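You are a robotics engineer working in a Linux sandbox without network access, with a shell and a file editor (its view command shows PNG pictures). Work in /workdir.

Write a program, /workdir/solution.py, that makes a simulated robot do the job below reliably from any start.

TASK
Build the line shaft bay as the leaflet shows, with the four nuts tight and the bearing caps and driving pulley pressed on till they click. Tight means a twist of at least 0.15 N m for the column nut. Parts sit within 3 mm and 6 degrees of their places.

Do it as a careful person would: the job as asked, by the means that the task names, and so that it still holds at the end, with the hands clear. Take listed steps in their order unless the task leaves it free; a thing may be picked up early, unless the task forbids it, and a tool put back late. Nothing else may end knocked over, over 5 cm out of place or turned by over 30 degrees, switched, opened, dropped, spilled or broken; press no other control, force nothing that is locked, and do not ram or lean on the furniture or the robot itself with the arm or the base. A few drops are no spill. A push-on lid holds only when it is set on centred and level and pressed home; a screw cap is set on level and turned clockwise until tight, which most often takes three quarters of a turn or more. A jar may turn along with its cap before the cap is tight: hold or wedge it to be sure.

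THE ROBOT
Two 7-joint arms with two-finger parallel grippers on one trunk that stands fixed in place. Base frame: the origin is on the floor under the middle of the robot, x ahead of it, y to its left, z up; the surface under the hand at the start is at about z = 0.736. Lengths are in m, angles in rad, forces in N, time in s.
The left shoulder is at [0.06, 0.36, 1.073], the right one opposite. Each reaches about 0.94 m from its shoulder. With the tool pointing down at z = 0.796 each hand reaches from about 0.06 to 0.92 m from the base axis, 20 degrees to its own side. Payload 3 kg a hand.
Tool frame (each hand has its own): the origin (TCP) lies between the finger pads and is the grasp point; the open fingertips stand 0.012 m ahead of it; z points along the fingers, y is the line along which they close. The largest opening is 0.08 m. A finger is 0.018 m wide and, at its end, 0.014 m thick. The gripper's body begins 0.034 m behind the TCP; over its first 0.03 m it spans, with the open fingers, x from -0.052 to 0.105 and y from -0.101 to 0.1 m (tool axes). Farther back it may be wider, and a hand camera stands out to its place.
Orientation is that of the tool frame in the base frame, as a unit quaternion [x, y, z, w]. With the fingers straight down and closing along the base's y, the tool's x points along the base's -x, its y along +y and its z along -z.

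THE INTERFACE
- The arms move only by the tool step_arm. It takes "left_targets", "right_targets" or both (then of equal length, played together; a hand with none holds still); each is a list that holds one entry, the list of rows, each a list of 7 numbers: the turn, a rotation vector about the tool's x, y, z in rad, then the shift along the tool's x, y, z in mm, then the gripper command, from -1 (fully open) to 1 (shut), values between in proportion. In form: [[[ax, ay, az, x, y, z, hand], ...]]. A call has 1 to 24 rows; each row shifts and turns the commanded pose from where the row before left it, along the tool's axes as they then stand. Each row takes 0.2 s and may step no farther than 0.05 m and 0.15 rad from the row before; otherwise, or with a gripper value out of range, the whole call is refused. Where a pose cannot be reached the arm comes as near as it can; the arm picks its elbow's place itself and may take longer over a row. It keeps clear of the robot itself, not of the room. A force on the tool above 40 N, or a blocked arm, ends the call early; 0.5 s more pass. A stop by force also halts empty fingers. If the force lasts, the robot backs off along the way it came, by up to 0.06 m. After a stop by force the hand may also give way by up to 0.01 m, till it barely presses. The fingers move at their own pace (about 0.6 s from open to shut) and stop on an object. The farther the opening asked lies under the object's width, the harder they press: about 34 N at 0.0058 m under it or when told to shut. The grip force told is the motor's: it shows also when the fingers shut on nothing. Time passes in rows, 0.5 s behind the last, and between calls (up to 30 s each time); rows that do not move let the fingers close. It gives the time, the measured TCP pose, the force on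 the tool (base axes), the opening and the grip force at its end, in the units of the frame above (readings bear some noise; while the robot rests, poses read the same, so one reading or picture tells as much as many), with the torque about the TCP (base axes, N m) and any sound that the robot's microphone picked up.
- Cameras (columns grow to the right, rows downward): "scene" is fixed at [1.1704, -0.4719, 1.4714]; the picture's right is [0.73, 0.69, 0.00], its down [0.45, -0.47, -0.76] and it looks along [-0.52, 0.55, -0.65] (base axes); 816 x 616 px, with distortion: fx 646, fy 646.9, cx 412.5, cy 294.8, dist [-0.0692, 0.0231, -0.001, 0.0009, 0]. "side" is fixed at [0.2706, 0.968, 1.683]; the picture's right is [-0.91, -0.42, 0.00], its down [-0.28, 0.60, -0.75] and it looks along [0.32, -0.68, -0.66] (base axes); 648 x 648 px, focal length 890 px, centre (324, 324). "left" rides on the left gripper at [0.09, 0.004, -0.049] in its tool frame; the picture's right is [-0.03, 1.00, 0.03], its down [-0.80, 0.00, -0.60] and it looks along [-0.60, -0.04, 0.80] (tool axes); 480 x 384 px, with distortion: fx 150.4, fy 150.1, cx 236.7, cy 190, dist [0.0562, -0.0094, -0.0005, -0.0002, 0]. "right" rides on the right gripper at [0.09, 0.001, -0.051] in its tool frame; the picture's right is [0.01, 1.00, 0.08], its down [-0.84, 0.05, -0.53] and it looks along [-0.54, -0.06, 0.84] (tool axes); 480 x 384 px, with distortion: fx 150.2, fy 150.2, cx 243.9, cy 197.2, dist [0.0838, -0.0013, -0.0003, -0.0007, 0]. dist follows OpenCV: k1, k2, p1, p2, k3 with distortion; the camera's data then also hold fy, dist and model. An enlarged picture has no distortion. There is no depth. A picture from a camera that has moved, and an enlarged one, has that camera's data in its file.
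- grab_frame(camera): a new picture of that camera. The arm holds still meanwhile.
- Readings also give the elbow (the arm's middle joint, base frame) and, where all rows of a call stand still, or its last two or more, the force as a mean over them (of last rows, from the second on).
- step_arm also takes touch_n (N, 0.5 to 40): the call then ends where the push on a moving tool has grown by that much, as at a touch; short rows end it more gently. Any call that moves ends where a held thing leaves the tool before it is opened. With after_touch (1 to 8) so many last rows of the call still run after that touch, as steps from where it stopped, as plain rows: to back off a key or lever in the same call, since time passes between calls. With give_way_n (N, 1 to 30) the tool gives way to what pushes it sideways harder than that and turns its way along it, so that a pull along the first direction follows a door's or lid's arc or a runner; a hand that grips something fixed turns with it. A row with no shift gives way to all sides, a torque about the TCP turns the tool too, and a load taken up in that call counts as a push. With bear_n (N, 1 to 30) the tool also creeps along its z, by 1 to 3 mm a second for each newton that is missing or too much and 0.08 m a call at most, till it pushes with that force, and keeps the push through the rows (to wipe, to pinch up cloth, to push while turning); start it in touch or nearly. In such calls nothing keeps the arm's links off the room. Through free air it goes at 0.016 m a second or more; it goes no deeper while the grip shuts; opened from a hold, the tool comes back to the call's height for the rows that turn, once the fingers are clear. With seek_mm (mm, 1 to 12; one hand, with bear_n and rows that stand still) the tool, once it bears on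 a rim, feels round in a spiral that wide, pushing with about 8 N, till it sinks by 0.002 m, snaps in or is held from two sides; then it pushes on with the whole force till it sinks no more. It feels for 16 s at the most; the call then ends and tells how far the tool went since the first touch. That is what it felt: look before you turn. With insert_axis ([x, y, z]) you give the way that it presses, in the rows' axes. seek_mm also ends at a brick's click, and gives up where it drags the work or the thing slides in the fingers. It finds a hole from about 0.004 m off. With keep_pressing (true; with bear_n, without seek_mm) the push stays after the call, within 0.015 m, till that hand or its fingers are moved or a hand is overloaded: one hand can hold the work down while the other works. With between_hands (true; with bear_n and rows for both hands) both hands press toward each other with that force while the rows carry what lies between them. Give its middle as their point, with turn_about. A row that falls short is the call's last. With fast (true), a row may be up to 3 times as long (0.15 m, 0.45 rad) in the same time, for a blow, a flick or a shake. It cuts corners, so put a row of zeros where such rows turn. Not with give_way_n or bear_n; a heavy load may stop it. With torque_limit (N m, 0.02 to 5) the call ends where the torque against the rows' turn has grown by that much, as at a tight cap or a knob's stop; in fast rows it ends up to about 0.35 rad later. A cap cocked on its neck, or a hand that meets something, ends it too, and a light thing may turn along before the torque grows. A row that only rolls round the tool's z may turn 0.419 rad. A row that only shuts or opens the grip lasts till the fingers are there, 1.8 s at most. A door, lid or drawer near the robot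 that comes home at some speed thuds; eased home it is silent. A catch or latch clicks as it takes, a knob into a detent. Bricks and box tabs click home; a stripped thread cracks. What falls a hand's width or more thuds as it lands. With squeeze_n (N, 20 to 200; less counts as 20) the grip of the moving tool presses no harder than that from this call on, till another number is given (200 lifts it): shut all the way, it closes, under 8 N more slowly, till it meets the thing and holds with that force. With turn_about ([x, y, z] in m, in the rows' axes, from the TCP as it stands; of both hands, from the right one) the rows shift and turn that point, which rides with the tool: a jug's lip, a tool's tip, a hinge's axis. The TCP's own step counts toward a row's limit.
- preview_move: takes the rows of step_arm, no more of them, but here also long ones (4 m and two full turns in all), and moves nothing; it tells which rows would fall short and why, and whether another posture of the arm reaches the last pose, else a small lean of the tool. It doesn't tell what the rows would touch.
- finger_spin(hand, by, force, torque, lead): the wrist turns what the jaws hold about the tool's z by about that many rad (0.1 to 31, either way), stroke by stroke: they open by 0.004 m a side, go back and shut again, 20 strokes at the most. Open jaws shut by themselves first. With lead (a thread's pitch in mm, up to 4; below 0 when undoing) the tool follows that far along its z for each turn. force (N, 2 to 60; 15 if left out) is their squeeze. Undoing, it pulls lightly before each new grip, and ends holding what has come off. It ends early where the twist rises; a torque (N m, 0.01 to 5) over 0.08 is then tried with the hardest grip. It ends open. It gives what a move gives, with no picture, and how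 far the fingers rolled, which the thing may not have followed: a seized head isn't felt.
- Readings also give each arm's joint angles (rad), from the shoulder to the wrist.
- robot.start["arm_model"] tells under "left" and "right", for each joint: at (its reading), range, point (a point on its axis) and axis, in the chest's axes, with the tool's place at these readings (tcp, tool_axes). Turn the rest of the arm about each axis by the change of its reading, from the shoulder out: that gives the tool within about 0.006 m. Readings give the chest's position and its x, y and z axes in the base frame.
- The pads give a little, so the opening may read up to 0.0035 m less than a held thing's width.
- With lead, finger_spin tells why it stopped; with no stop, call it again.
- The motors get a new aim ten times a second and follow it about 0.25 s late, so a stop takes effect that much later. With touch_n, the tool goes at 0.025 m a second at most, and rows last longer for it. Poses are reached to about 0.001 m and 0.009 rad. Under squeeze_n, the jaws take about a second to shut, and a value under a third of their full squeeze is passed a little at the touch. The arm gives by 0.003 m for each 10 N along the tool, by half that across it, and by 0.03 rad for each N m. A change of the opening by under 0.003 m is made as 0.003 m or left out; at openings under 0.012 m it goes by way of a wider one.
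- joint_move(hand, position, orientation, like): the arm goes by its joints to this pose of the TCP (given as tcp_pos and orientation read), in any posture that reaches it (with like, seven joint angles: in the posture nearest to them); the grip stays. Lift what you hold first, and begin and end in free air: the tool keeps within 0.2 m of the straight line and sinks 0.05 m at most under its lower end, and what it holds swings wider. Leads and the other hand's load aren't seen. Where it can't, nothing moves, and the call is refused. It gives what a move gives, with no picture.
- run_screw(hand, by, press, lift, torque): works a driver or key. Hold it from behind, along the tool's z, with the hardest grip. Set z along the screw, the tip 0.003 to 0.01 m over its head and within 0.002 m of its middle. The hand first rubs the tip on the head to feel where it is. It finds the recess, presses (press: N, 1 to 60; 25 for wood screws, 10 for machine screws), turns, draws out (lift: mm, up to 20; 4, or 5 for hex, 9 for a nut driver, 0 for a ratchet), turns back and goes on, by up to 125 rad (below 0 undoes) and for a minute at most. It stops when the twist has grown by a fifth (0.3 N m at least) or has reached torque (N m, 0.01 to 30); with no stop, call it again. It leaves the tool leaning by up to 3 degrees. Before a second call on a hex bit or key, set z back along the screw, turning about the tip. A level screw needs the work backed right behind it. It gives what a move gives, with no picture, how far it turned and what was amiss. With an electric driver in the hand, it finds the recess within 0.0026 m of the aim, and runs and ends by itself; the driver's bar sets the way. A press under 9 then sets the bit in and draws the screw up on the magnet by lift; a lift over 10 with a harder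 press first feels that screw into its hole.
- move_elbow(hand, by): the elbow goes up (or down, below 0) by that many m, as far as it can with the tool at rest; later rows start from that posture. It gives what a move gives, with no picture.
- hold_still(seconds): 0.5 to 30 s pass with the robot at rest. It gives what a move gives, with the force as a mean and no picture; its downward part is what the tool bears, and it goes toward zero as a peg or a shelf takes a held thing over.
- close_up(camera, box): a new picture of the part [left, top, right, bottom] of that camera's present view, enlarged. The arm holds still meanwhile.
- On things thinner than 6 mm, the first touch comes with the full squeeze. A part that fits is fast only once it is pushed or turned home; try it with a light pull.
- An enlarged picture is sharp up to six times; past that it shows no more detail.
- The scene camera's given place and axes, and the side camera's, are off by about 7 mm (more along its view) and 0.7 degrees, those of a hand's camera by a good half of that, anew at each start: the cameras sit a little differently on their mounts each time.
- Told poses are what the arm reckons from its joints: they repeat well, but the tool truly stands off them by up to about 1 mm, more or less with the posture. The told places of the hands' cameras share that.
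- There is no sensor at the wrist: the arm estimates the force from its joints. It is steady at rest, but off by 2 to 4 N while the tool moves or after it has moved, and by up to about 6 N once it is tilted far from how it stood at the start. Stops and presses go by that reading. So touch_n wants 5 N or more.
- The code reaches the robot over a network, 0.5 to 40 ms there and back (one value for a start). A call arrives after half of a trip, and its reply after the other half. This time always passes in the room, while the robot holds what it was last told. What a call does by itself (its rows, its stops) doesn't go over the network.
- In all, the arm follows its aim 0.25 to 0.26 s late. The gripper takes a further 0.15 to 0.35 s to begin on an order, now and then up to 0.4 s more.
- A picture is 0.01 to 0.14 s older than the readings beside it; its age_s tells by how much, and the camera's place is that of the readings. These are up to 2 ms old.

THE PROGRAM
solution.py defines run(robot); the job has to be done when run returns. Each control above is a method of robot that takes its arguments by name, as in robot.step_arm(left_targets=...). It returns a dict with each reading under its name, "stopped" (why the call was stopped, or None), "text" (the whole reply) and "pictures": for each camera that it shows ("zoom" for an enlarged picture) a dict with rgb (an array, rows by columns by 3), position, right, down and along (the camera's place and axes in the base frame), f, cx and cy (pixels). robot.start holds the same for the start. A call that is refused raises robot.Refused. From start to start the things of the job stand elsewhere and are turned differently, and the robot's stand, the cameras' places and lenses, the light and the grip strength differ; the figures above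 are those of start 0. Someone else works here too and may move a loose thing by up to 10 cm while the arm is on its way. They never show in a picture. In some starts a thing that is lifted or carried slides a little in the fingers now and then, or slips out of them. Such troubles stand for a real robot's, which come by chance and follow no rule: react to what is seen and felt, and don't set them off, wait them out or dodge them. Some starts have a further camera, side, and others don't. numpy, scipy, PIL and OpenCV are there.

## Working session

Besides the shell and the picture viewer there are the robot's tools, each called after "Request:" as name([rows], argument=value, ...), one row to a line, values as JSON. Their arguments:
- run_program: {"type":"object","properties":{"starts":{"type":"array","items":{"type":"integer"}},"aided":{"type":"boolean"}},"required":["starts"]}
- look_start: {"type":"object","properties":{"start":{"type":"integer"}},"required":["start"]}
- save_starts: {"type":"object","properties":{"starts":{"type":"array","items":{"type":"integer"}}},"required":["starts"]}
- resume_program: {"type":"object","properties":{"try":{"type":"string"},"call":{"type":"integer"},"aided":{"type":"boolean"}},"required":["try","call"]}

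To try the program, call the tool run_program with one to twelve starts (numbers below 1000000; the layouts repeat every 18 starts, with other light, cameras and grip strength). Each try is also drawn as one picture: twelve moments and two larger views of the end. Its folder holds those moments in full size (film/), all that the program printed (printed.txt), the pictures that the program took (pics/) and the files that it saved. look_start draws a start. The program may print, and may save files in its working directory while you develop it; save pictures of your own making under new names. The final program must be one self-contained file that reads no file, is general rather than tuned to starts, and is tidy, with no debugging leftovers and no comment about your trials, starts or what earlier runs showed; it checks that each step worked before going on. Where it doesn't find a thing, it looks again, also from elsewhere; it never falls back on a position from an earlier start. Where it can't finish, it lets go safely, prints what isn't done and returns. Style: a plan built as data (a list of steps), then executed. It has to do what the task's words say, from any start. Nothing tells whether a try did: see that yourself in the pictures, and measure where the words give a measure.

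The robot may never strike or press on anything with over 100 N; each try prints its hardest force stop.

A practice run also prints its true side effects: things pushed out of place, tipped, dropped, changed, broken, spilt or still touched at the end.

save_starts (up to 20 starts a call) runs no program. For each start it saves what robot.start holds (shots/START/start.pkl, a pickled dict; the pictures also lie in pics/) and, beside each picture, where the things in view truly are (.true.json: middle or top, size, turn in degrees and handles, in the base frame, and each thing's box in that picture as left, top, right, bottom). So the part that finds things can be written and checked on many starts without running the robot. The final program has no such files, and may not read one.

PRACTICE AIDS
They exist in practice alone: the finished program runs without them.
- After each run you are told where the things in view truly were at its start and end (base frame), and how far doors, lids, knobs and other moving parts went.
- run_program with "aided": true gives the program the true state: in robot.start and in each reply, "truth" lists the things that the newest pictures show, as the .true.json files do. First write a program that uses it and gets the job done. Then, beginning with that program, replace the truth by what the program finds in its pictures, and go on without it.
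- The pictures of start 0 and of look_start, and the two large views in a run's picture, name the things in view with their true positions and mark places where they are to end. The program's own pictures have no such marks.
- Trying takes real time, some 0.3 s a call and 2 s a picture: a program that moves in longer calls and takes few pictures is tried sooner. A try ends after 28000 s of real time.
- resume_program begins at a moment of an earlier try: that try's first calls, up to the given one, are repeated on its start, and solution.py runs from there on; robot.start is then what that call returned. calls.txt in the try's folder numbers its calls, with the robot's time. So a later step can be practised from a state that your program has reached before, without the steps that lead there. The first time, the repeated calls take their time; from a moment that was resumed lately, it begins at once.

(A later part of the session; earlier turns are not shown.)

```bash
cd /workdir && cat src/50_bench.py
```

```text
# ---------------------------------------------------------------- the parts and the bench they lie on

@dataclass
class Grip:
    """The tool's pose in a part's frame."""
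    pose: np.ndarray
    width: float        # of the part between the pads
    span: float         # of what the open fingers have to pass
    cost: float


def grip_pose(tips, yaw, lean, x=0.0):
    """The tool with the lowest edge of its fingertips at a height."""
    return hand_pose((x, 0, tips + 12 * np.cos(np.radians(lean)) + 9 * np.sin(np.radians(abs(lean)))), yaw, lean)


def grips(width, tips, yaws, leans, rolls=(0,), x=0.0, back=0.0, span=0.0, cost=0.0):
    return [Grip(turn(x=roll) @ grip_pose(tips, yaw, lean, x) @ shift(z=-back), width, span or width,
                 cost + max(0, -lean) / 2) for yaw, lean, roll in itertools.product(yaws, leans, rolls)]


@dataclass(eq=False)
class Lie:
    """A part's pose as it rests on the table, and the grips that take it from there."""
    pose: np.ndarray
    grips: list
    holder: Shape = None            # what it lies in
    tipped: np.ndarray = None       # if it has fallen over: the pose from which it settles on a better face


def resting(shape, axes):
    """The pose of a shape that is turned so and touches the table, with its middle over the origin."""
    pose = axes @ shift(*-shape.middle)
    return shift(z=-apply(pose, np.vstack(shape.solids))[:, 2].min()) @ pose


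def fallen(shape, axes, tip, holds):
    """The lie of a part that has to be tipped about y by an angle; the holds are grips in the table's frame."""
    pose = resting(shape, axes)
    holds = [Grip(inverse(pose) @ grip.pose, grip.width, grip.span, grip.cost) for grip in holds]
    return Lie(pose, [grip for grip in holds if gap_to(gripper_boxes(0)[4:], grip.pose, shape.cloud).min() > 5],
               tipped=resting(shape, turn(y=tip) @ axes))


def gap_to(boxes, pose, cloud):
    """For each box in the frame of pose, how far the nearest point of the cloud is from it."""
    local = apply(inverse(pose), cloud)
    local = local[((local > boxes[:, 0::2].min(0) - 30) & (local < boxes[:, 1::2].max(0) + 30)).all(1)][:, None]
    outside = np.maximum(np.maximum(boxes[:, 0::2] - local, local - boxes[:, 1::2]), 0)
    return np.sqrt((outside ** 2).sum(2).min(0, initial=900))


def room_round(shape, pose, cloud):
    return gap_to(np.c_[shape.low, shape.high].reshape(1, 6), pose, cloud)[0]


@dataclass(eq=False)
class Kind:
    name: str
    count: int
    shape: Shape
    period: float                   # the turn about the vertical after which it looks the same; 0 if it is round
    colour: str
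    lies: list                      # the usual one comes first
    depth: float                    # how far it goes into its seat
    on: tuple                       # the shapes that it sits on
    joints: tuple = ((0, 0, 5),)    # where it meets them
    push: float = 12.0              # the force, in N, that seats it
    rolls: tuple = ()               # if its axis is level: the turns about it in which it may be seated

    @property
    def symmetries(self):
        return [turn(x=roll) for roll in self.rolls] or [turn(z=yaw) for yaw in np.arange(0, 360, self.period or 15)]

    @property
    def stand(self):
        """The lie in which it is set down on the bare table."""
        return next(lie for lie in self.lies if not lie.holder)


AROUND, SQUARE, LENGTHWISE, CROSSWISE = range(0, 360, 15), (0, 90, 180, 270), (0, 180), (90, 270)
NOTCH = 7.5     # the turn from one pose of a stroke to the next
LEANS, SLANTS, ROLLS = (0, 10, -10, 20, -20, 30, -30), (0, 20, -20, -38, -48), range(-50, 51, 10)
ON_SIDE, ON_END = turn(y=-90), turn(y=-90) @ turn(z=90)

COLUMN_LIES = [
    Lie(shift(), grips(24, 91.5, SQUARE, LEANS + (-40,))
        + grips(6, 104, AROUND, LEANS + (40, -40, 50, -50, -60), back=6, cost=30)),
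    fallen(COLUMN, turn(y=-91.4), 91.4,
           grips(16, 2, LENGTHWISE, SLANTS, x=-6, span=26) + grips(24, 2, LENGTHWISE, SLANTS, x=-36, cost=10)
           + grips(16, 7, LENGTHWISE, SLANTS, (0, 15, -15), x=22, span=26, cost=5)
           + grips(28, 2, LENGTHWISE, SLANTS, x=60, cost=20))]
NUT_LIES = [
    Lie(shift(), grips(24, 2.5, AROUND, LEANS + (-40,))),
    fallen(NUT, ON_SIDE, 68, grips(24, 4, LENGTHWISE, SLANTS, x=-4) + grips(16, 4, CROSSWISE, SLANTS)),
    fallen(NUT, turn(y=180), 70, grips(24, 2, LENGTHWISE, SLANTS, x=-3) + grips(24, 2, CROSSWISE, SLANTS))]
BEARING_LIES = [
    Lie(shift(), grips(32, 10.5, LENGTHWISE, LEANS) + grips(16, 10.5, CROSSWISE, LEANS, cost=15)),
    fallen(BEARING, ON_SIDE, 68, grips(32, 2, LENGTHWISE, SLANTS)),
    fallen(BEARING, ON_END, 68, grips(16, 12, LENGTHWISE, SLANTS))]
CAP_LIES = [
    Lie(shift(), grips(33, 2, LENGTHWISE, LEANS) + grips(16, 4.5, CROSSWISE, LEANS, cost=25)),
    fallen(CAP, ON_SIDE, 66, grips(33, 2, LENGTHWISE, SLANTS) + grips(24, 2, CROSSWISE, SLANTS[:3], cost=15)),
    fallen(CAP, ON_END, 68, grips(16, 12, LENGTHWISE, SLANTS))]
GIRDER_LIES = [
    Lie(shift(), grips(24, 2.5, CROSSWISE, LEANS)),
    fallen(GIRDER, ON_SIDE, 70, grips(39, 2, (180,), SLANTS[-1:], x=-21) + grips(23, 2.5, CROSSWISE, LEANS))]
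SHAFT_GRIPS = grips(10, -10, LENGTHWISE, LEANS[:3], LEANS, x=-11)
SHAFT_LIES = [Lie(shift(z=32.5), SHAFT_GRIPS, CRADLE), Lie(resting(SHAFT, turn(y=3.4)), SHAFT_GRIPS)]
PULLEY_GRIPS = grips(52, -7, (180,), LEANS, LEANS[:3])
PULLEY_LIES = [
    Lie(level(0, 0, 30, -90), PULLEY_GRIPS, RACK), Lie(level(0, 0, 26, -90), PULLEY_GRIPS),
    fallen(PULLEY, ON_SIDE, 77, grips(52, 2, LENGTHWISE, SLANTS, x=-3) + grips(52, 2, CROSSWISE, SLANTS))]

KINDS = {kind.name: kind for kind in (
    Kind("column", 4, COLUMN, 90, "green", COLUMN_LIES, depth=10.5, on=(DECK,)),
    Kind("girder", 2, GIRDER, 180, "black", GIRDER_LIES, depth=30, on=(COLUMN,), joints=((0, -STUD_Y, 10), (0, STUD_Y, 10))),
    Kind("nut", 4, NUT, 0, "warm", NUT_LIES, depth=7, on=(COLUMN, GIRDER), joints=((0, 0, 0),)),
    Kind("bearing", 2, BEARING, 180, "warm", BEARING_LIES, depth=7, on=(GIRDER,), push=20),
    Kind("shaft", 1, SHAFT, 360, "any", SHAFT_LIES, depth=20, on=(BEARING,), rolls=ROLLS,
         joints=((-FRAME_X - SHAFT_X, 0, 0), (FRAME_X - SHAFT_X, 0, 0))),
    Kind("cap", 2, CAP, 180, "warm", CAP_LIES, depth=6.5, on=(BEARING,)),
    Kind("pulley", 1, PULLEY, 180, "blue", PULLEY_LIES, depth=18, on=(SHAFT,), joints=((0, 0, 0),), rolls=ROLLS))}

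# A colour, the heights over the table at which its parts show it, and how long their patches can be.
PATCHES = (("green", (10, 50, 90), 8, 70), ("blue", (38,), 16, 90), ("black", (10,), 110, 200),
           ("any", (16,), 150, 280), ("warm", (10,), 12, 70))
FALLEN_PATCHES = (("green", (16,), 60, 170), ("blue", (12,), 30, 90), ("black", (25,), 25, 130))


@dataclass(eq=False)
class Thing:
    shape: Shape
    pose: np.ndarray
    kind: Kind = None
    lie: Lie = None
    seat: np.ndarray = None     # its place in the floor's frame, once it sits there

    @property
    def cloud(self):
        return apply(self.pose, self.shape.cloud)

    @property
    def middle(self):
        return apply(self.pose, self.shape.middle)

    @property
    def fallen(self):
        return self.lie.tipped is not None

    @property
    def period(self):
        return 360 if self.fallen else self.kind.period

    def turnings(self, within, step):
        """Its pose, turned about the vertical by angles between which its corners move by step."""
        radius = np.linalg.norm((self.surround(0) - self.middle)[:, :2], axis=1).max()
        within = min(within, self.period / 2)
        count = int(within / np.degrees(step / radius) + 0.7)
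        return [level(*self.middle, yaw) @ shift(*-self.middle) @ self.pose for yaw in np.linspace(-within, within, 2 * count + 1)]

    def doubt(self, across, height, yaw):
        """How far its pose may be off; a long part that has fallen may lie aslant on something."""
        aslant = self.fallen and self.shape is COLUMN
        return across, across, height + 8 * aslant, 6 * aslant, 6 * aslant, yaw if self.period else 0

    def surround(self, margin):
        """The corners of a box round it."""
        return apply(self.pose, box(*np.c_[self.shape.low - margin, self.shape.high + margin].ravel()))


@dataclass
class Transfer:
    """One way to bring a part from where it is to a goal."""
    cost: float
    part: Thing
    arm: Arm
    grip: Grip
    goal: np.ndarray
    opening: float = OPEN


class Bench:
    """What is known of the table and of the things on it, and what the hands can do among them."""

    def __init__(self, arms):
        self.arms, self.table = arms, 740.0
        self.parts, self.fixtures = [], []
        self.floor = np.eye(4)
        self.top = np.zeros(CELLS.shape[:2], bool)      # the cells that are known to be on the table

    def things(self, *without):
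        """All that stands on the table."""
        held = [arm.held for arm in self.arms]
        things = [Thing(FLOOR, self.floor), Thing(DECK, self.floor, seat=np.eye(4))] + self.fixtures + self.parts
        return [thing for thing in things if thing not in without and thing not in held]

    def cloud(self, *without):
        return np.vstack([thing.cloud for thing in self.things(*without)])

    def missing(self):
        return [kind for kind in KINDS.values() if sum(part.kind is kind for part in self.parts) < kind.count]

    def loose(self, kind):
        return [part for part in self.parts if part.kind is kind and part.seat is None]

    def seated(self, kind, seat):
        """The part that sits at this seat, or None."""
        return next((part for part in self.parts
                     if part.kind is kind and part.seat is not None and distance(part.seat, seat) < 20), None)

    def place_floor(self, floor):
        self.floor = floor
        for part in self.parts:
            if part.seat is not None:
                part.pose = floor @ part.seat

    def hand_clear(self, pose, opening, cloud, fingers=1.0, body=7.0):
        """Whether the hand at this pose keeps its distance from the table and the cloud."""
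        boxes, room = gripper_boxes(opening), np.repeat((fingers, body), 4)
        lowest = pose[2, 3] + np.minimum(boxes[:, 0::2] * pose[2, :3], boxes[:, 1::2] * pose[2, :3]).sum(1)
        return all(lowest - self.table >= room) and all(gap_to(boxes, pose, cloud) >= room)

    def way_in(self, pose, opening, cloud):
        """Whether the open hand can come straight down to this pose."""
        return all(self.hand_clear(shift(z=up) @ pose, opening, cloud) for up in (0, 15, 35, 60, 100, 150))

    @staticmethod
    def strain(arm, pose):
        """How awkward a pose is for an arm."""
        return np.maximum(0, 30 - arm.slack(pose)) + 0.04 * abs(arm.roll(pose) + 20) + tilt_of(pose @ DOWN) / 2

    def transfers(self, part, start, lie, goals, arms):
        """The ways to take the part, as it lies at start, to one of the goals; the best come first."""
        ways, goals = [], np.reshape(goals, (-1, 4, 4))
        for arm, grip in itertools.product(arms, lie.grips):
            first, last = start @ grip.pose, goals @ grip.pose
            if arm.reaches(first):
                costs = grip.cost + self.strain(arm, first) + self.strain(arm, last) + distance(first, last) / 60
                ways += [Transfer(costs[k], part, arm, grip, goals[k]) for k in np.flatnonzero(arm.reaches(last))]
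        cloud, openings = self.cloud(part), {}
        for way in sorted(ways, key=lambda way: way.cost):
            grip = way.grip
            if id(grip) not in openings:
                openings[id(grip)] = next((grip.span + play for play in (22, 14, 7)
                                           if self.way_in(start @ grip.pose, grip.span + play, cloud)), None)
            if openings[id(grip)] and self.way_in(way.goal @ grip.pose, grip.span + 7, cloud):
                way.opening = openings[id(grip)]
                yield way

    def transfer(self, part, start, lie, goals, arms):
        return next(self.transfers(part, start, lie, goals, arms), None)

    def spots(self, part, pose, yaws, count=4, apart=35):
        """Free places for a part in a pose, with room for the fingers; the nearest to both shoulders come first."""
        taken = covered(thing.cloud for thing in self.things(part))
        free = largest(grown(self.top, -8)) & ~grown(taken, 6)
        farther = np.max([np.linalg.norm(CELLS - arm.shoulder[:2], axis=2) for arm in self.arms], axis=0)
        costs = np.where(grown(taken, 34) | grown(~self.top, apart - 15), np.inf, farther + 20 * grown(taken, 44))
        spots = []
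        for yaw in yaws:
            footprint = covered([apply(level(*CELLS[30, 30], 0, yaw) @ pose, part.shape.corners)])[:61, :61]
            left = np.where(cv2.erode(free.astype(np.uint8), footprint.astype(np.uint8)), costs, np.inf)
            for _ in range(count):
                point = CELLS.reshape(-1, 2)[left.argmin()]
                spots.append((left.min(), level(*point, self.table, yaw) @ pose))
                left[np.hypot(*(CELLS - point).T).T < apart] = np.inf
        return [spot for cost, spot in sorted(spots, key=lambda entry: entry[0]) if cost < np.inf]

    def near_spots(self, part):
        return self.spots(part, part.kind.stand.pose, np.arange(0, part.kind.period or 1, 15))

    def all_spots(self, part, pose):
        return self.spots(part, pose, range(0, 360, 30), 40, 60)

    def move_to(self, part, spot):
        """The best way to stand the part on a spot, or None."""
        return self.transfer(part, part.pose, part.lie, [spot @ same for same in part.kind.symmetries], self.arms)

    def right(self, part):
        """A transfer that tips a fallen part up, or else lays it where a hand can do that; or None."""
        lie = part.lie
        tips, moves = (self.transfers(part, part.pose, lie, self.all_spots(part, pose), self.arms)
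                       for pose in (lie.tipped, lie.pose))
        moves = (way for way in moves
                 if self.transfer(part, way.goal, lie, way.goal @ inverse(lie.pose) @ lie.tipped, self.arms))
        return next(itertools.chain(tips, moves), None)

    def turn_round(self, part, arm):
        """A transfer that stands the part where the arm can take it from the other side."""
        lie = part.kind.stand
        for way in self.transfers(part, part.pose, lie, self.all_spots(part, lie.pose), [arm]):
            poses = [way.goal @ turn(z=yaw) for yaw in (165, 180, 195)]
            if all(self.transfer(part, pose, lie, pose, [arm]) for pose in poses):
                return way
        raise Trouble(f"there is no room to turn the {part.kind.name} round")

    def choose(self, kind, seat, arms):
        """The best next transfer towards filling a seat, and whether it ends there and not at a spot on the way."""
        goals = [self.floor @ seat @ symmetry for symmetry in kind.symmetries]
        parts = [part for part in self.loose(kind) if distance(part.pose, goals[0]) < 30] or self.loose(kind)
        for part in parts:
            way = part.fallen and self.right(part)
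            if way:
                return way, False
        parts = [part for part in parts if not part.fallen]
        ways = [self.transfer(part, part.pose, part.lie, goals, arms) for part in parts]
        choices = [(way.cost, way, True) for way in ways if way]
        for part in parts:
            for tried, spot in enumerate(self.near_spots(part)):
                if any(part.lie.holder or cost < 50 + 10 * tried for cost, _, _ in choices):
                    break
                second = self.transfer(part, spot, kind.stand, goals, arms)
                first = second and self.move_to(part, spot)
                if first:
                    choices.append((30 + first.cost + second.cost, first, False))
        if not choices:
            raise Trouble(f"no hand can bring a {kind.name} to its place")
        return min(choices, key=lambda choice: choice[0])[1:]

    def can_take(self, part, pose):
        return self.transfer(part, pose, part.lie, pose, self.arms) is not None

    def rescue(self):
        """A transfer that moves aside a small part which the frames would shut in, or what is in its way; or None."""
        later = copy.copy(self)
        later.parts = [part for part in self.parts if part.shape not in (COLUMN, GIRDER)]
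        later.fixtures = self.fixtures + [Thing(BUILT_BAY, self.floor)]
        for stranded in (part for part in later.parts if not later.can_take(part, part.pose)):
            for part in sorted(self.parts, key=lambda part: distance(part.pose, stranded.pose)):
                in_the_way = part.shape is COLUMN and distance(part.pose, stranded.pose) < 150
                if (part is stranded or in_the_way) and part.lie is part.kind.stand and self.can_take(part, part.pose):
                    for spot in self.near_spots(part):
                        way = self.move_to(part, spot)
                        if way and later.can_take(part, spot):
                            return way
        return None

    def best_pose(self, poses, opening, arms, touched):
        """Which of the arms and which of the poses are best for touching a thing."""
        cloud = self.cloud(touched)
        choices = [(self.strain(arm, pose), arm, pose) for arm in arms for pose in poses if arm.reaches(pose)]
        for _, arm, pose in sorted(choices, key=lambda choice: choice[0]):
            if self.way_in(pose, opening, cloud):
                return arm, pose
        raise Trouble(f"no hand can get at the {touched.kind.name}")

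    def stroke(self, nut, seat, opening):
        """The arm and the poses, round the nut's seat, of the longest clockwise stroke that a hand can make."""
        cloud, strokes = self.cloud(nut), []
        for arm, lean in itertools.product(self.arms, (0, 10, -20, -30, -40)):
            rolls = np.arange(-196, 108, NOTCH)[::-arm.sign]
            poses = [grip_pose(6, arm.outward(seat[:3, 3]) + arm.sign * roll, lean) for roll in rolls]
            for free, run in itertools.groupby(poses, lambda pose: arm.reaches(seat @ pose, 9)
                                               and self.hand_clear(seat @ pose, opening, cloud)):
                run = list(run)
                if free and len(run) > 5:
                    slack = min(arm.slack(seat @ pose) for pose in run)
                    strokes.append((NOTCH * len(run) / (3 if lean else 1) - abs(lean) / 3 + min(slack, 100) / 10, arm, run))
        if not strokes:
            raise Trouble("no hand can get round the nut")
        return max(strokes, key=lambda stroke: stroke[0])[1:]

    def route(self, arm, goal):
        """The legs of the lowest way up, across and down that passes everything with room to spare."""
        cloud, start = self.cloud(), arm.pose
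        lowest = max(start[2, 3], goal[2, 3], 0 if arm.held else self.table + 170)
        for height in lowest + np.arange(0, 300, 15):
            across = arm.sweep(*(shift(z=height - pose[2, 3]) @ pose for pose in (start, goal)))
            if all(self.hand_clear(pose, arm.gap, cloud, 12, 15)
                   and (not arm.held or room_round(arm.held.shape, pose @ arm.grasp, cloud) >= 12) for pose in across):
                return [across[:1], across[1:], [arm.drawn_in(goal)]]
        raise Trouble("no free way for the hand")
```

```bash
cd /workdir && cat src/70_skills.py src/80_plan.py
```

```text
# ---------------------------------------------------------------- handling the parts

THREAD = 2250.0  # a little over the turn that takes a nut down its stud
TIGHT = 0.17     # a little over the twist, in N m, that it has to bear


class Builder(Surveyor):
    """Takes parts, puts them in their seats and makes them fast."""

    # seeing closely

    def sight(self, arm, part, views, span):
        """Add a picture of a loose part to the views and correct its pose; a part that has gone is forgotten."""
        views.append(arm.look(part.surround(span + 4)))
        pose, met = best_fit(part.shape, part.turnings(12 if len(views) == 1 else 0, 1.5), views, span,
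                             part.doubt(2, 1, 3), self.hiders(part))
        if met < LIKELY:
            self.forget(part)
            raise Trouble(f"the {part.kind.name} is not where it was")
        part.pose = pose

    def forget(self, part):
        self.bench.parts.remove(part)
        self.last_seen = part.pose

    def sight_held(self, arm):
        """Measure how the held part sits in the fingers; returns how far that is from what was thought."""
        part, before = arm.held, arm.grasp
        arm.settle()
        part.pose = arm.pose @ arm.grasp
        views = [arm.look(part.surround(8))]
        if np.ptp(part.shape.corners, axis=0).max() > 80:
            views += [arm.look(apply(part.pose @ shift(*joint), slab(50, 50, -22, 22))) for joint in part.kind.joints]
        pose, met = fit(part.shape, part.pose, views, (0.7, 0.3, 0.5, 0.3, 0.7, 0.4), reaches=(2,) + FINE, axes=arm.pose)
        if met < 0.65:
            pitches = [arm.pose @ turn(y=pitch) @ arm.grasp for pitch in np.arange(-15, 16, 1.5)]
            for find in search(part.shape, pitches, views, 12, plane=arm.pose[:3, [0, 2]].T):
                slid = fit(part.shape, find, views, (2, 0.3, 2, 0.5, 3, 0.8), reaches=(2,) + FINE, axes=arm.pose)
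                if slid[1] > met + 0.08:
                    pose, met = slid
        if met > 0.25:
            arm.grasp = inverse(arm.pose) @ pose
        return np.linalg.norm(apply(arm.grasp, part.kind.joints) - apply(before, part.kind.joints), axis=1).max()

    def sight_floor(self, arm):
        """Follow the floor if it has shifted a little."""
        bench = self.bench
        view, hiders = arm.look(apply(bench.floor, slab(270, 196, 10, 30))), self.hiders(Thing(DECK, bench.floor))
        floor, met = fit(DECK, bench.floor, [view], (3, 3, 0, 0, 0, 1.5), hiders, WIDE)
        if met > SURE and np.abs(apply(floor, FLOOR.corners) - apply(bench.floor, FLOOR.corners)).max() > 2.5:
            bench.place_floor(floor)

    def sight_seat(self, arm, kind, seat, views):
        """Add pictures of the places where a part is to sit; returns the floor's pose as they tell it."""
        floor = self.bench.floor
        views += [arm.look(apply(floor @ seat @ shift(*joint), slab(52, 52, -18, 18))) for joint in kind.joints]
        supports = [thing for thing in self.bench.things() if thing.seat is not None and thing.shape in kind.on]

        def placer(camera, thing):
            return lambda x: (camera, floor @ nudge(x) @ thing.seat)

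        sights = [Sight(view, thing.shape, placer(view.pose, thing), self.hiders(thing))
                  for view in views for thing in supports
                  if thing.shape is DECK or any(room_round(thing.shape, thing.seat, apply(seat, [joint])) < 25
                                                for joint in kind.joints)]
        x, met, _ = adjust(sights, (2, 2, 1, 0, 0, 0.5 if len(kind.joints) > 1 else 0), (3, 2) + FINE)
        if met < 0.3:
            self.floor_moved = True
            raise Trouble(f"the seat of the {kind.name} is not to be seen")
        return floor @ nudge(x)

    def inspect(self, arm, part, floor):
        """Check that a part which was let go sits in its seat; if not, it counts as loose again."""
        pose, stand, joints = floor @ part.seat, arm.pose, part.kind.joints
        for aside in (0, 30, -30):
            if aside:
                self.go(arm, shift(z=25) @ stand @ shift(y=aside))
            views = [arm.look(apply(pose @ shift(*joint), slab(52, 52, -10, 30))) for joint in joints]
            found, met = fit(part.shape, pose, views, (0.5, 0.5, 3, 1, 1, 1), self.hiders(part), (4, 3, 2) + FINE)
            proud = (apply(found, joints) - apply(pose, joints))[:, 2].max()
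            if met > LIKELY and proud < 3:
                return
        if met < LIKELY:
            self.forget(part)
            raise Trouble(f"the {part.kind.name} is not in its seat")
        part.pose, part.seat = found, None
        raise Trouble(f"the {part.kind.name} stands {proud:.1f} mm proud of its seat")

    def locate(self, arm, part, views):
        """Add a picture of a seated part to the views; returns its pose as this hand sees it."""
        views.append(arm.look(part.surround(8)))
        poses = [shift(z=up) @ part.pose for up in (0, -2, -4, -6, 2)]
        pose, met = max((fit(part.shape, pose, views, (1, 1, 3, 0, 0, 0), self.hiders(part), (3, 2) + FINE) for pose in poses),
                        key=lambda found: found[1])
        if met < 0.3:
            raise Trouble(f"the {part.kind.name} is not to be seen in its seat")
        return pose

    # taking and setting down

    def take(self, way, out=UP):
        arm, part, grip, views = way.arm, way.part, way.grip, []
        self.travel(arm, shift(z=80) @ part.pose @ grip.pose)
        arm.move(opening=way.opening)
        self.sight(arm, part, views, 9)
        arm.glide(arm.drawn_in(shift(z=35) @ part.pose @ grip.pose))
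        self.sight(arm, part, views, 3)
        arm.arrive(part.pose @ grip.pose)
        arm.move(opening=SHUT)
        arm.width, arm.span = grip.width, grip.span
        if not arm.grips_part:
            self.forget(part)
            raise Trouble(f"the fingers missed the {part.kind.name}")
        arm.held, arm.grasp, arm.errand = part, inverse(arm.pose) @ part.pose, (part.pose, way.goal)
        arm.grasp[1, 3] = 0
        arm.glide(shift(*25 * out) @ arm.pose, step=10)
        self.sight_held(arm)

    def release(self, arm, pose, seat=None):
        part, arm.held = arm.held, None
        part.pose, part.seat = pose, seat
        arm.move(opening=arm.span + 7)
        arm.glide(arm.drawn_in(shift(z=45) @ arm.pose), step=15)
        return part

    def set_down(self, arm, spot):
        self.travel(arm, shift(z=25) @ spot @ inverse(arm.grasp))
        self.sight_held(arm)
        rest = spot @ inverse(arm.grasp)
        arm.glide(shift(z=15) @ rest, shift(z=5) @ rest, step=10)
        arm.move(shift(z=-2) @ rest, step=2, touch_n=6)
        self.release(arm, spot)

    def relay(self, way):
        """Set a part down on the table; one that had fallen over is then looked for anew."""
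        self.set_down(way.arm, way.goal)
        if way.part.fallen:
            self.forget(way.part)
            self.find_parts()
        else:
            way.part.lie = way.part.kind.stand

    def fetch(self, kind, seat, arms):
        """Get a part into a hand that reaches the seat with it; returns the arm and the seat as the part will lie."""
        for _ in range(8):
            way, direct = self.bench.choose(kind, seat, arms)
            self.take(way)
            if direct:
                self.rig.sounds.clear()
                return way.arm, inverse(self.bench.floor) @ way.goal
            self.relay(way)
        raise Trouble(f"no hand can bring a {kind.name} to its place")

    # the steps of the plan

    def make_room(self):
        """Move the parts aside that lie too close to where the frames will stand."""
        for way in itertools.islice(iter(self.bench.rescue, None), len(self.bench.parts)):
            self.take(way)
            self.relay(way)

    def place(self, kind, seat):
        """Lower a part into its seat and push it home; returns the part."""
        arm, seat = self.fetch(kind, seat, self.arms)
        bench, views = self.bench, []
        self.travel(arm, shift(z=kind.depth + 50) @ bench.floor @ seat @ inverse(arm.grasp) @ shift(y=30))
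        self.sight_floor(arm)
        floor = self.sight_seat(arm, kind, seat, views)
        arm.glide(arm.drawn_in(shift(z=kind.depth + 10) @ floor @ seat @ inverse(arm.grasp)), step=20)
        self.sight_held(arm)
        floor = self.sight_seat(arm, kind, seat, views)
        home = floor @ seat @ inverse(arm.grasp)
        arm.arrive(shift(z=kind.depth + 2) @ home)
        arm.move(shift(z=-0.5) @ home, step=3, touch_n=7)
        for options in ({}, {"seek_mm": 2}):
            arm.bear_down(kind.push, **options)
            if arm.pose[2, 3] < home[2, 3] + 2:
                part = self.release(arm, bench.floor @ seat, seat)
                if not self.rig.clicked:
                    self.inspect(arm, part, floor)
                return part
        raise Trouble(f"the {kind.name} does not go into its seat")

    def screw_on(self, kind, seat):
        """Set a nut on its stud and turn it, stroke by stroke, till it bears the twist that is asked for."""
        nut, opening = self.bench.seated(kind, seat) or self.place(kind, shift(z=6) @ seat), 33
        axis, views = shift(*(self.bench.floor @ seat)[:3, 3]), []
        arm, stroke = self.bench.stroke(nut, axis, opening)
        aside = stroke[:min(len(stroke) // 2, 12) + 1:3]
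        self.travel(arm, shift(z=50) @ axis @ aside[-1])
        arm.move(opening=opening)
        self.locate(arm, nut, views)
        arm.glide(*(arm.drawn_in(shift(z=25) @ axis @ pose) for pose in aside[::-1]))
        axis[:2, 3] = self.locate(arm, nut, views)[:2, 3]
        arm.arrive(axis @ stroke[0])
        stroke, arm.width = [axis @ pose for pose in stroke], 24
        swing, poses = NOTCH * (len(stroke) - 1), stroke[:-1:3] + stroke[-1:]
        for turned_by in np.arange(swing, THREAD + 900, swing):
            arm.glide(*(shift(z=-0.8) @ pose for pose in poses), opening=SHUT)
            if not arm.grips_part:
                self.forget(nut)
                raise Trouble("the nut is not on its stud")
            arm.glide(*poses[::-1], opening=opening)
            if turned_by > THREAD and self.try_twist(arm, stroke[:5], opening) > TIGHT:
                arm.glide(arm.drawn_in(shift(z=30) @ arm.pose), step=15)
                nut.pose, nut.seat = self.bench.floor @ seat, seat
                if self.locate(arm, nut, [])[2, 3] < nut.pose[2, 3] + 3:
                    return
                break
        raise Trouble("the nut is not tight on the girder")

    @staticmethod
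    def try_twist(arm, poses, opening):
        """The twist that a nut bears without turning, from a short try at each of the poses."""
        twists = []
        for pose, onward in zip(poses, poses[1:]):
            arm.glide(pose)
            arm.glide(*(blend(pose, onward, share) for share in np.arange(0, 0.5, 0.07)), opening=SHUT)
            loaded = arm.twist
            arm.move(opening=opening)
            twists.append(loaded - arm.twist)
        arm.glide(*poses[-2::-1])
        return np.mean(sorted(twists)[-2:])

    def snap_on(self, kind, seat):
        """Set a cap on its bearing and push it down with the shut fingertips till it clicks."""
        cap = self.bench.seated(kind, seat) or self.place(kind, shift(z=1) @ seat)
        top = shift(*apply(cap.pose, (0, 0, cap.shape.high[2])))
        poses = [top @ hand_pose((0, 0, 0), yaw, lean) @ shift(z=-12) for yaw in AROUND for lean in (0, 10, 20)]
        arm, pose = self.bench.best_pose(poses, SHUT, self.arms, cap)
        self.travel(arm, shift(z=30) @ pose)
        pose = self.locate(arm, cap, []) @ inverse(cap.pose) @ pose
        arm.move(opening=SHUT)
        arm.arrive(shift(z=3) @ pose)
        for force in (20, 28, 36):
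            arm.bear_down(force)
            if self.rig.clicked:
                break
        arm.glide(arm.drawn_in(shift(z=30) @ pose), step=15)
        if not self.rig.clicked:
            raise Trouble("the cap did not click")

    def sight_end(self, arm, end, pose):
        """Look at an end of the shaft from above and from beside a pose in its frame; returns the end's pose."""
        views, floor = [], self.bench.floor
        self.travel(arm, shift(z=65) @ floor @ end @ shift(-40) @ pose)
        self.sight_seat(arm, KINDS["pulley"], end, views)
        arm.glide(arm.drawn_in(floor @ shift(0, -70, 35) @ end @ shift(-30) @ pose), step=20)
        return self.sight_seat(arm, KINDS["pulley"], end, views) @ end

    def slide_on(self, arm, kind, seat):
        """Slide the pulley onto the shaft's end; returns the pulley."""
        end, seat = seat @ turn(z=180), shift(-25) @ self.fetch(kind, shift(25) @ seat, [arm])[1]
        bench = self.bench
        floor = self.sight_end(arm, end, inverse(end) @ seat @ inverse(arm.grasp)) @ inverse(end)
        self.sight_held(arm)
        home, axis = floor @ seat @ inverse(arm.grasp), floor[:3, 0]
        arm.glide(shift(*axis * 26) @ home, step=15)
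        arm.arrive(shift(*axis * 21) @ home)
        arm.move(shift(*-axis) @ home, step=3, touch_n=7)
        self.squeeze(12)
        if (arm.pose - home)[:3, 3] @ axis > 8:
            arm.glide(shift(*axis * 26) @ home, step=5)
            raise Trouble("the pulley does not go onto the shaft")
        return self.release(arm, bench.floor @ seat, seat)

    def touch_end(self, arm, part, end, opening, leans):
        """Put the side of the fingertips against an end of the shaft; the end's x points along the shaft."""
        place = self.bench.floor @ end
        poses = [place @ turn(x=roll) @ hand_pose((0, 0, 0), 0, lean) @ shift(9, 0, -9) for roll in ROLLS for lean in leans]
        pose = inverse(place) @ self.bench.best_pose(poses, opening, [arm], part)[1]
        if part.shape is SHAFT:
            place = self.sight_end(arm, end, pose)
        else:
            self.travel(arm, place @ shift(-30, 0, 50) @ pose)
            place = self.locate(arm, part, []) @ inverse(part.pose) @ place
        arm.glide(place @ shift(-25, 0, 20) @ pose, place @ shift(-8) @ pose, step=15, opening=opening)
        arm.arrive(place @ shift(-0.5) @ pose)

    def squeeze(self, force):
        """Press both hands towards each other along the shaft, up to a force or a click, and ease off again."""
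        axis = self.bench.floor[:3, 0]
        for _ in range(30):
            if self.rig.clicked or self.rig.pinch(axis) > force:
                break
            self.rig.close_in(0.8 * axis)
        for _ in range(2):
            self.rig.close_in(-0.45 * max(0, self.rig.pinch(axis)) * axis)

    def take_off(self, arm, pulley):
        """Draw the pulley off the shaft and stand it on the table, to be taken by its other face."""
        way = self.bench.turn_round(pulley, arm)
        self.take(way, self.bench.floor[:3, 0])
        pulley.seat, arm.errand = None, (way.goal, way.goal)
        self.relay(way)
        pulley.pose = pulley.pose @ turn(z=180)

    def press_on(self, kind, seat):
        """Put the pulley on and press it till it clicks, with the other hand behind the shaft's far end.

        Its faces look alike, but it clicks only one way round.
        """
        back, front = self.arms
        for _ in range(4):
            self.touch_end(back, self.bench.seated(KINDS["shaft"], SHAFT_SEAT), SHAFT_SEAT @ shift(SHAFT.low[0]), SHUT, (0, 15, 30))
            back.busy = True
            pulley = self.bench.seated(kind, seat) or self.slide_on(front, kind, seat)
            if not self.rig.clicked:
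                self.touch_end(front, pulley, seat @ shift(11) @ turn(z=180), 12, (20, 30))
                self.squeeze(33)
            self.rig.close_in(-6 * self.bench.floor[:3, 0])
            back.busy = False
            if self.rig.clicked:
                return
            self.take_off(front, pulley)
        raise Trouble("the pulley did not click")

    # after a trouble

    def let_go(self):
        """Lift the hands off the work and put back what they hold."""
        for arm in self.arms:
            if arm.held and not arm.grips_part:
                part, arm.held = arm.held, None
                part.pose = arm.pose @ arm.grasp
                if distance(part.pose, arm.errand[1]) < part.kind.depth + 3:
                    part.pose = arm.errand[1]
                else:
                    self.forget(part)
            if arm.pose[2, 3] < self.bench.table + 220:
                arm.move(arm.drawn_in(shift(z=40) @ arm.pose), step=10, opening=None if arm.held else arm.gap + 8)
            arm.busy = False
        for arm in self.arms:
            if arm.held:
                self.set_down(arm, arm.errand[0])

    def recover(self):
        """Get ready for another attempt: empty the hands and look for what is missing."""
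        self.let_go()
        if self.floor_moved:
            self.find_floor(0)
        if self.bench.parts:
            self.find_parts()

    def withdraw(self):
        self.let_go()
        for arm in self.arms:
            self.rest(arm)


# ---------------------------------------------------------------- the plan

FRAMES = {"left": -FRAME_X, "right": FRAME_X}
CORNERS = {f"{row} {side}": (x, y) for row, y in (("far", STUD_Y), ("near", -STUD_Y)) for side, x in FRAMES.items()}

# Each step: its name, what is done, and to which kind of part at which seat in the floor's frame.
PLAN = [
    ("finding the parts", Builder.survey),
    ("making room", Builder.make_room),
    *[(f"{name} column", Builder.place, KINDS["column"], shift(x, y, DECK_Z)) for name, (x, y) in CORNERS.items()],
    *[(f"{name} girder", Builder.place, KINDS["girder"], shift(x, 0, CAPITAL_Z)) for name, x in FRAMES.items()],
    *[(f"{name} nut", Builder.screw_on, KINDS["nut"], shift(x, y, GIRDER_TOP_Z)) for name, (x, y) in CORNERS.items()],
    *[(f"{name} bearing", Builder.place, KINDS["bearing"], shift(x, 0, GIRDER_TOP_Z)) for name, x in FRAMES.items()],
    ("line shaft", Builder.place, KINDS["shaft"], SHAFT_SEAT),
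    *[(f"{name} cap", Builder.snap_on, KINDS["cap"], shift(x, 0, CHEEK_Z)) for name, x in FRAMES.items()],
    ("driving pulley", Builder.press_on, KINDS["pulley"], SHAFT_SEAT @ shift(PULLEY_X)),
]
ATTEMPTS = 5


def attempt(name, action, recover):
    """Try an action till it works, a few times at the most; returns whether it did."""
    for number in range(ATTEMPTS):
        try:
            if number:
                recover()
            action()
            return True
        except Trouble as trouble:
            print(f"{name}: {trouble}")
    return False


def execute(builder, plan):
    """Work through the plan as far as it goes; returns the names of the steps that are left."""
    for index, (name, action, *arguments) in enumerate(plan):
        if not attempt(name, lambda: action(builder, *arguments), builder.recover):
            return [step[0] for step in plan[index:]]
    return []


def run(robot):
    builder = Builder(robot)
    left = execute(builder, PLAN)
    attempt("clearing the hands", builder.withdraw, builder.let_go)
    print(f"Not done: {', '.join(left)}." if left else "The line shaft bay is built.")
```

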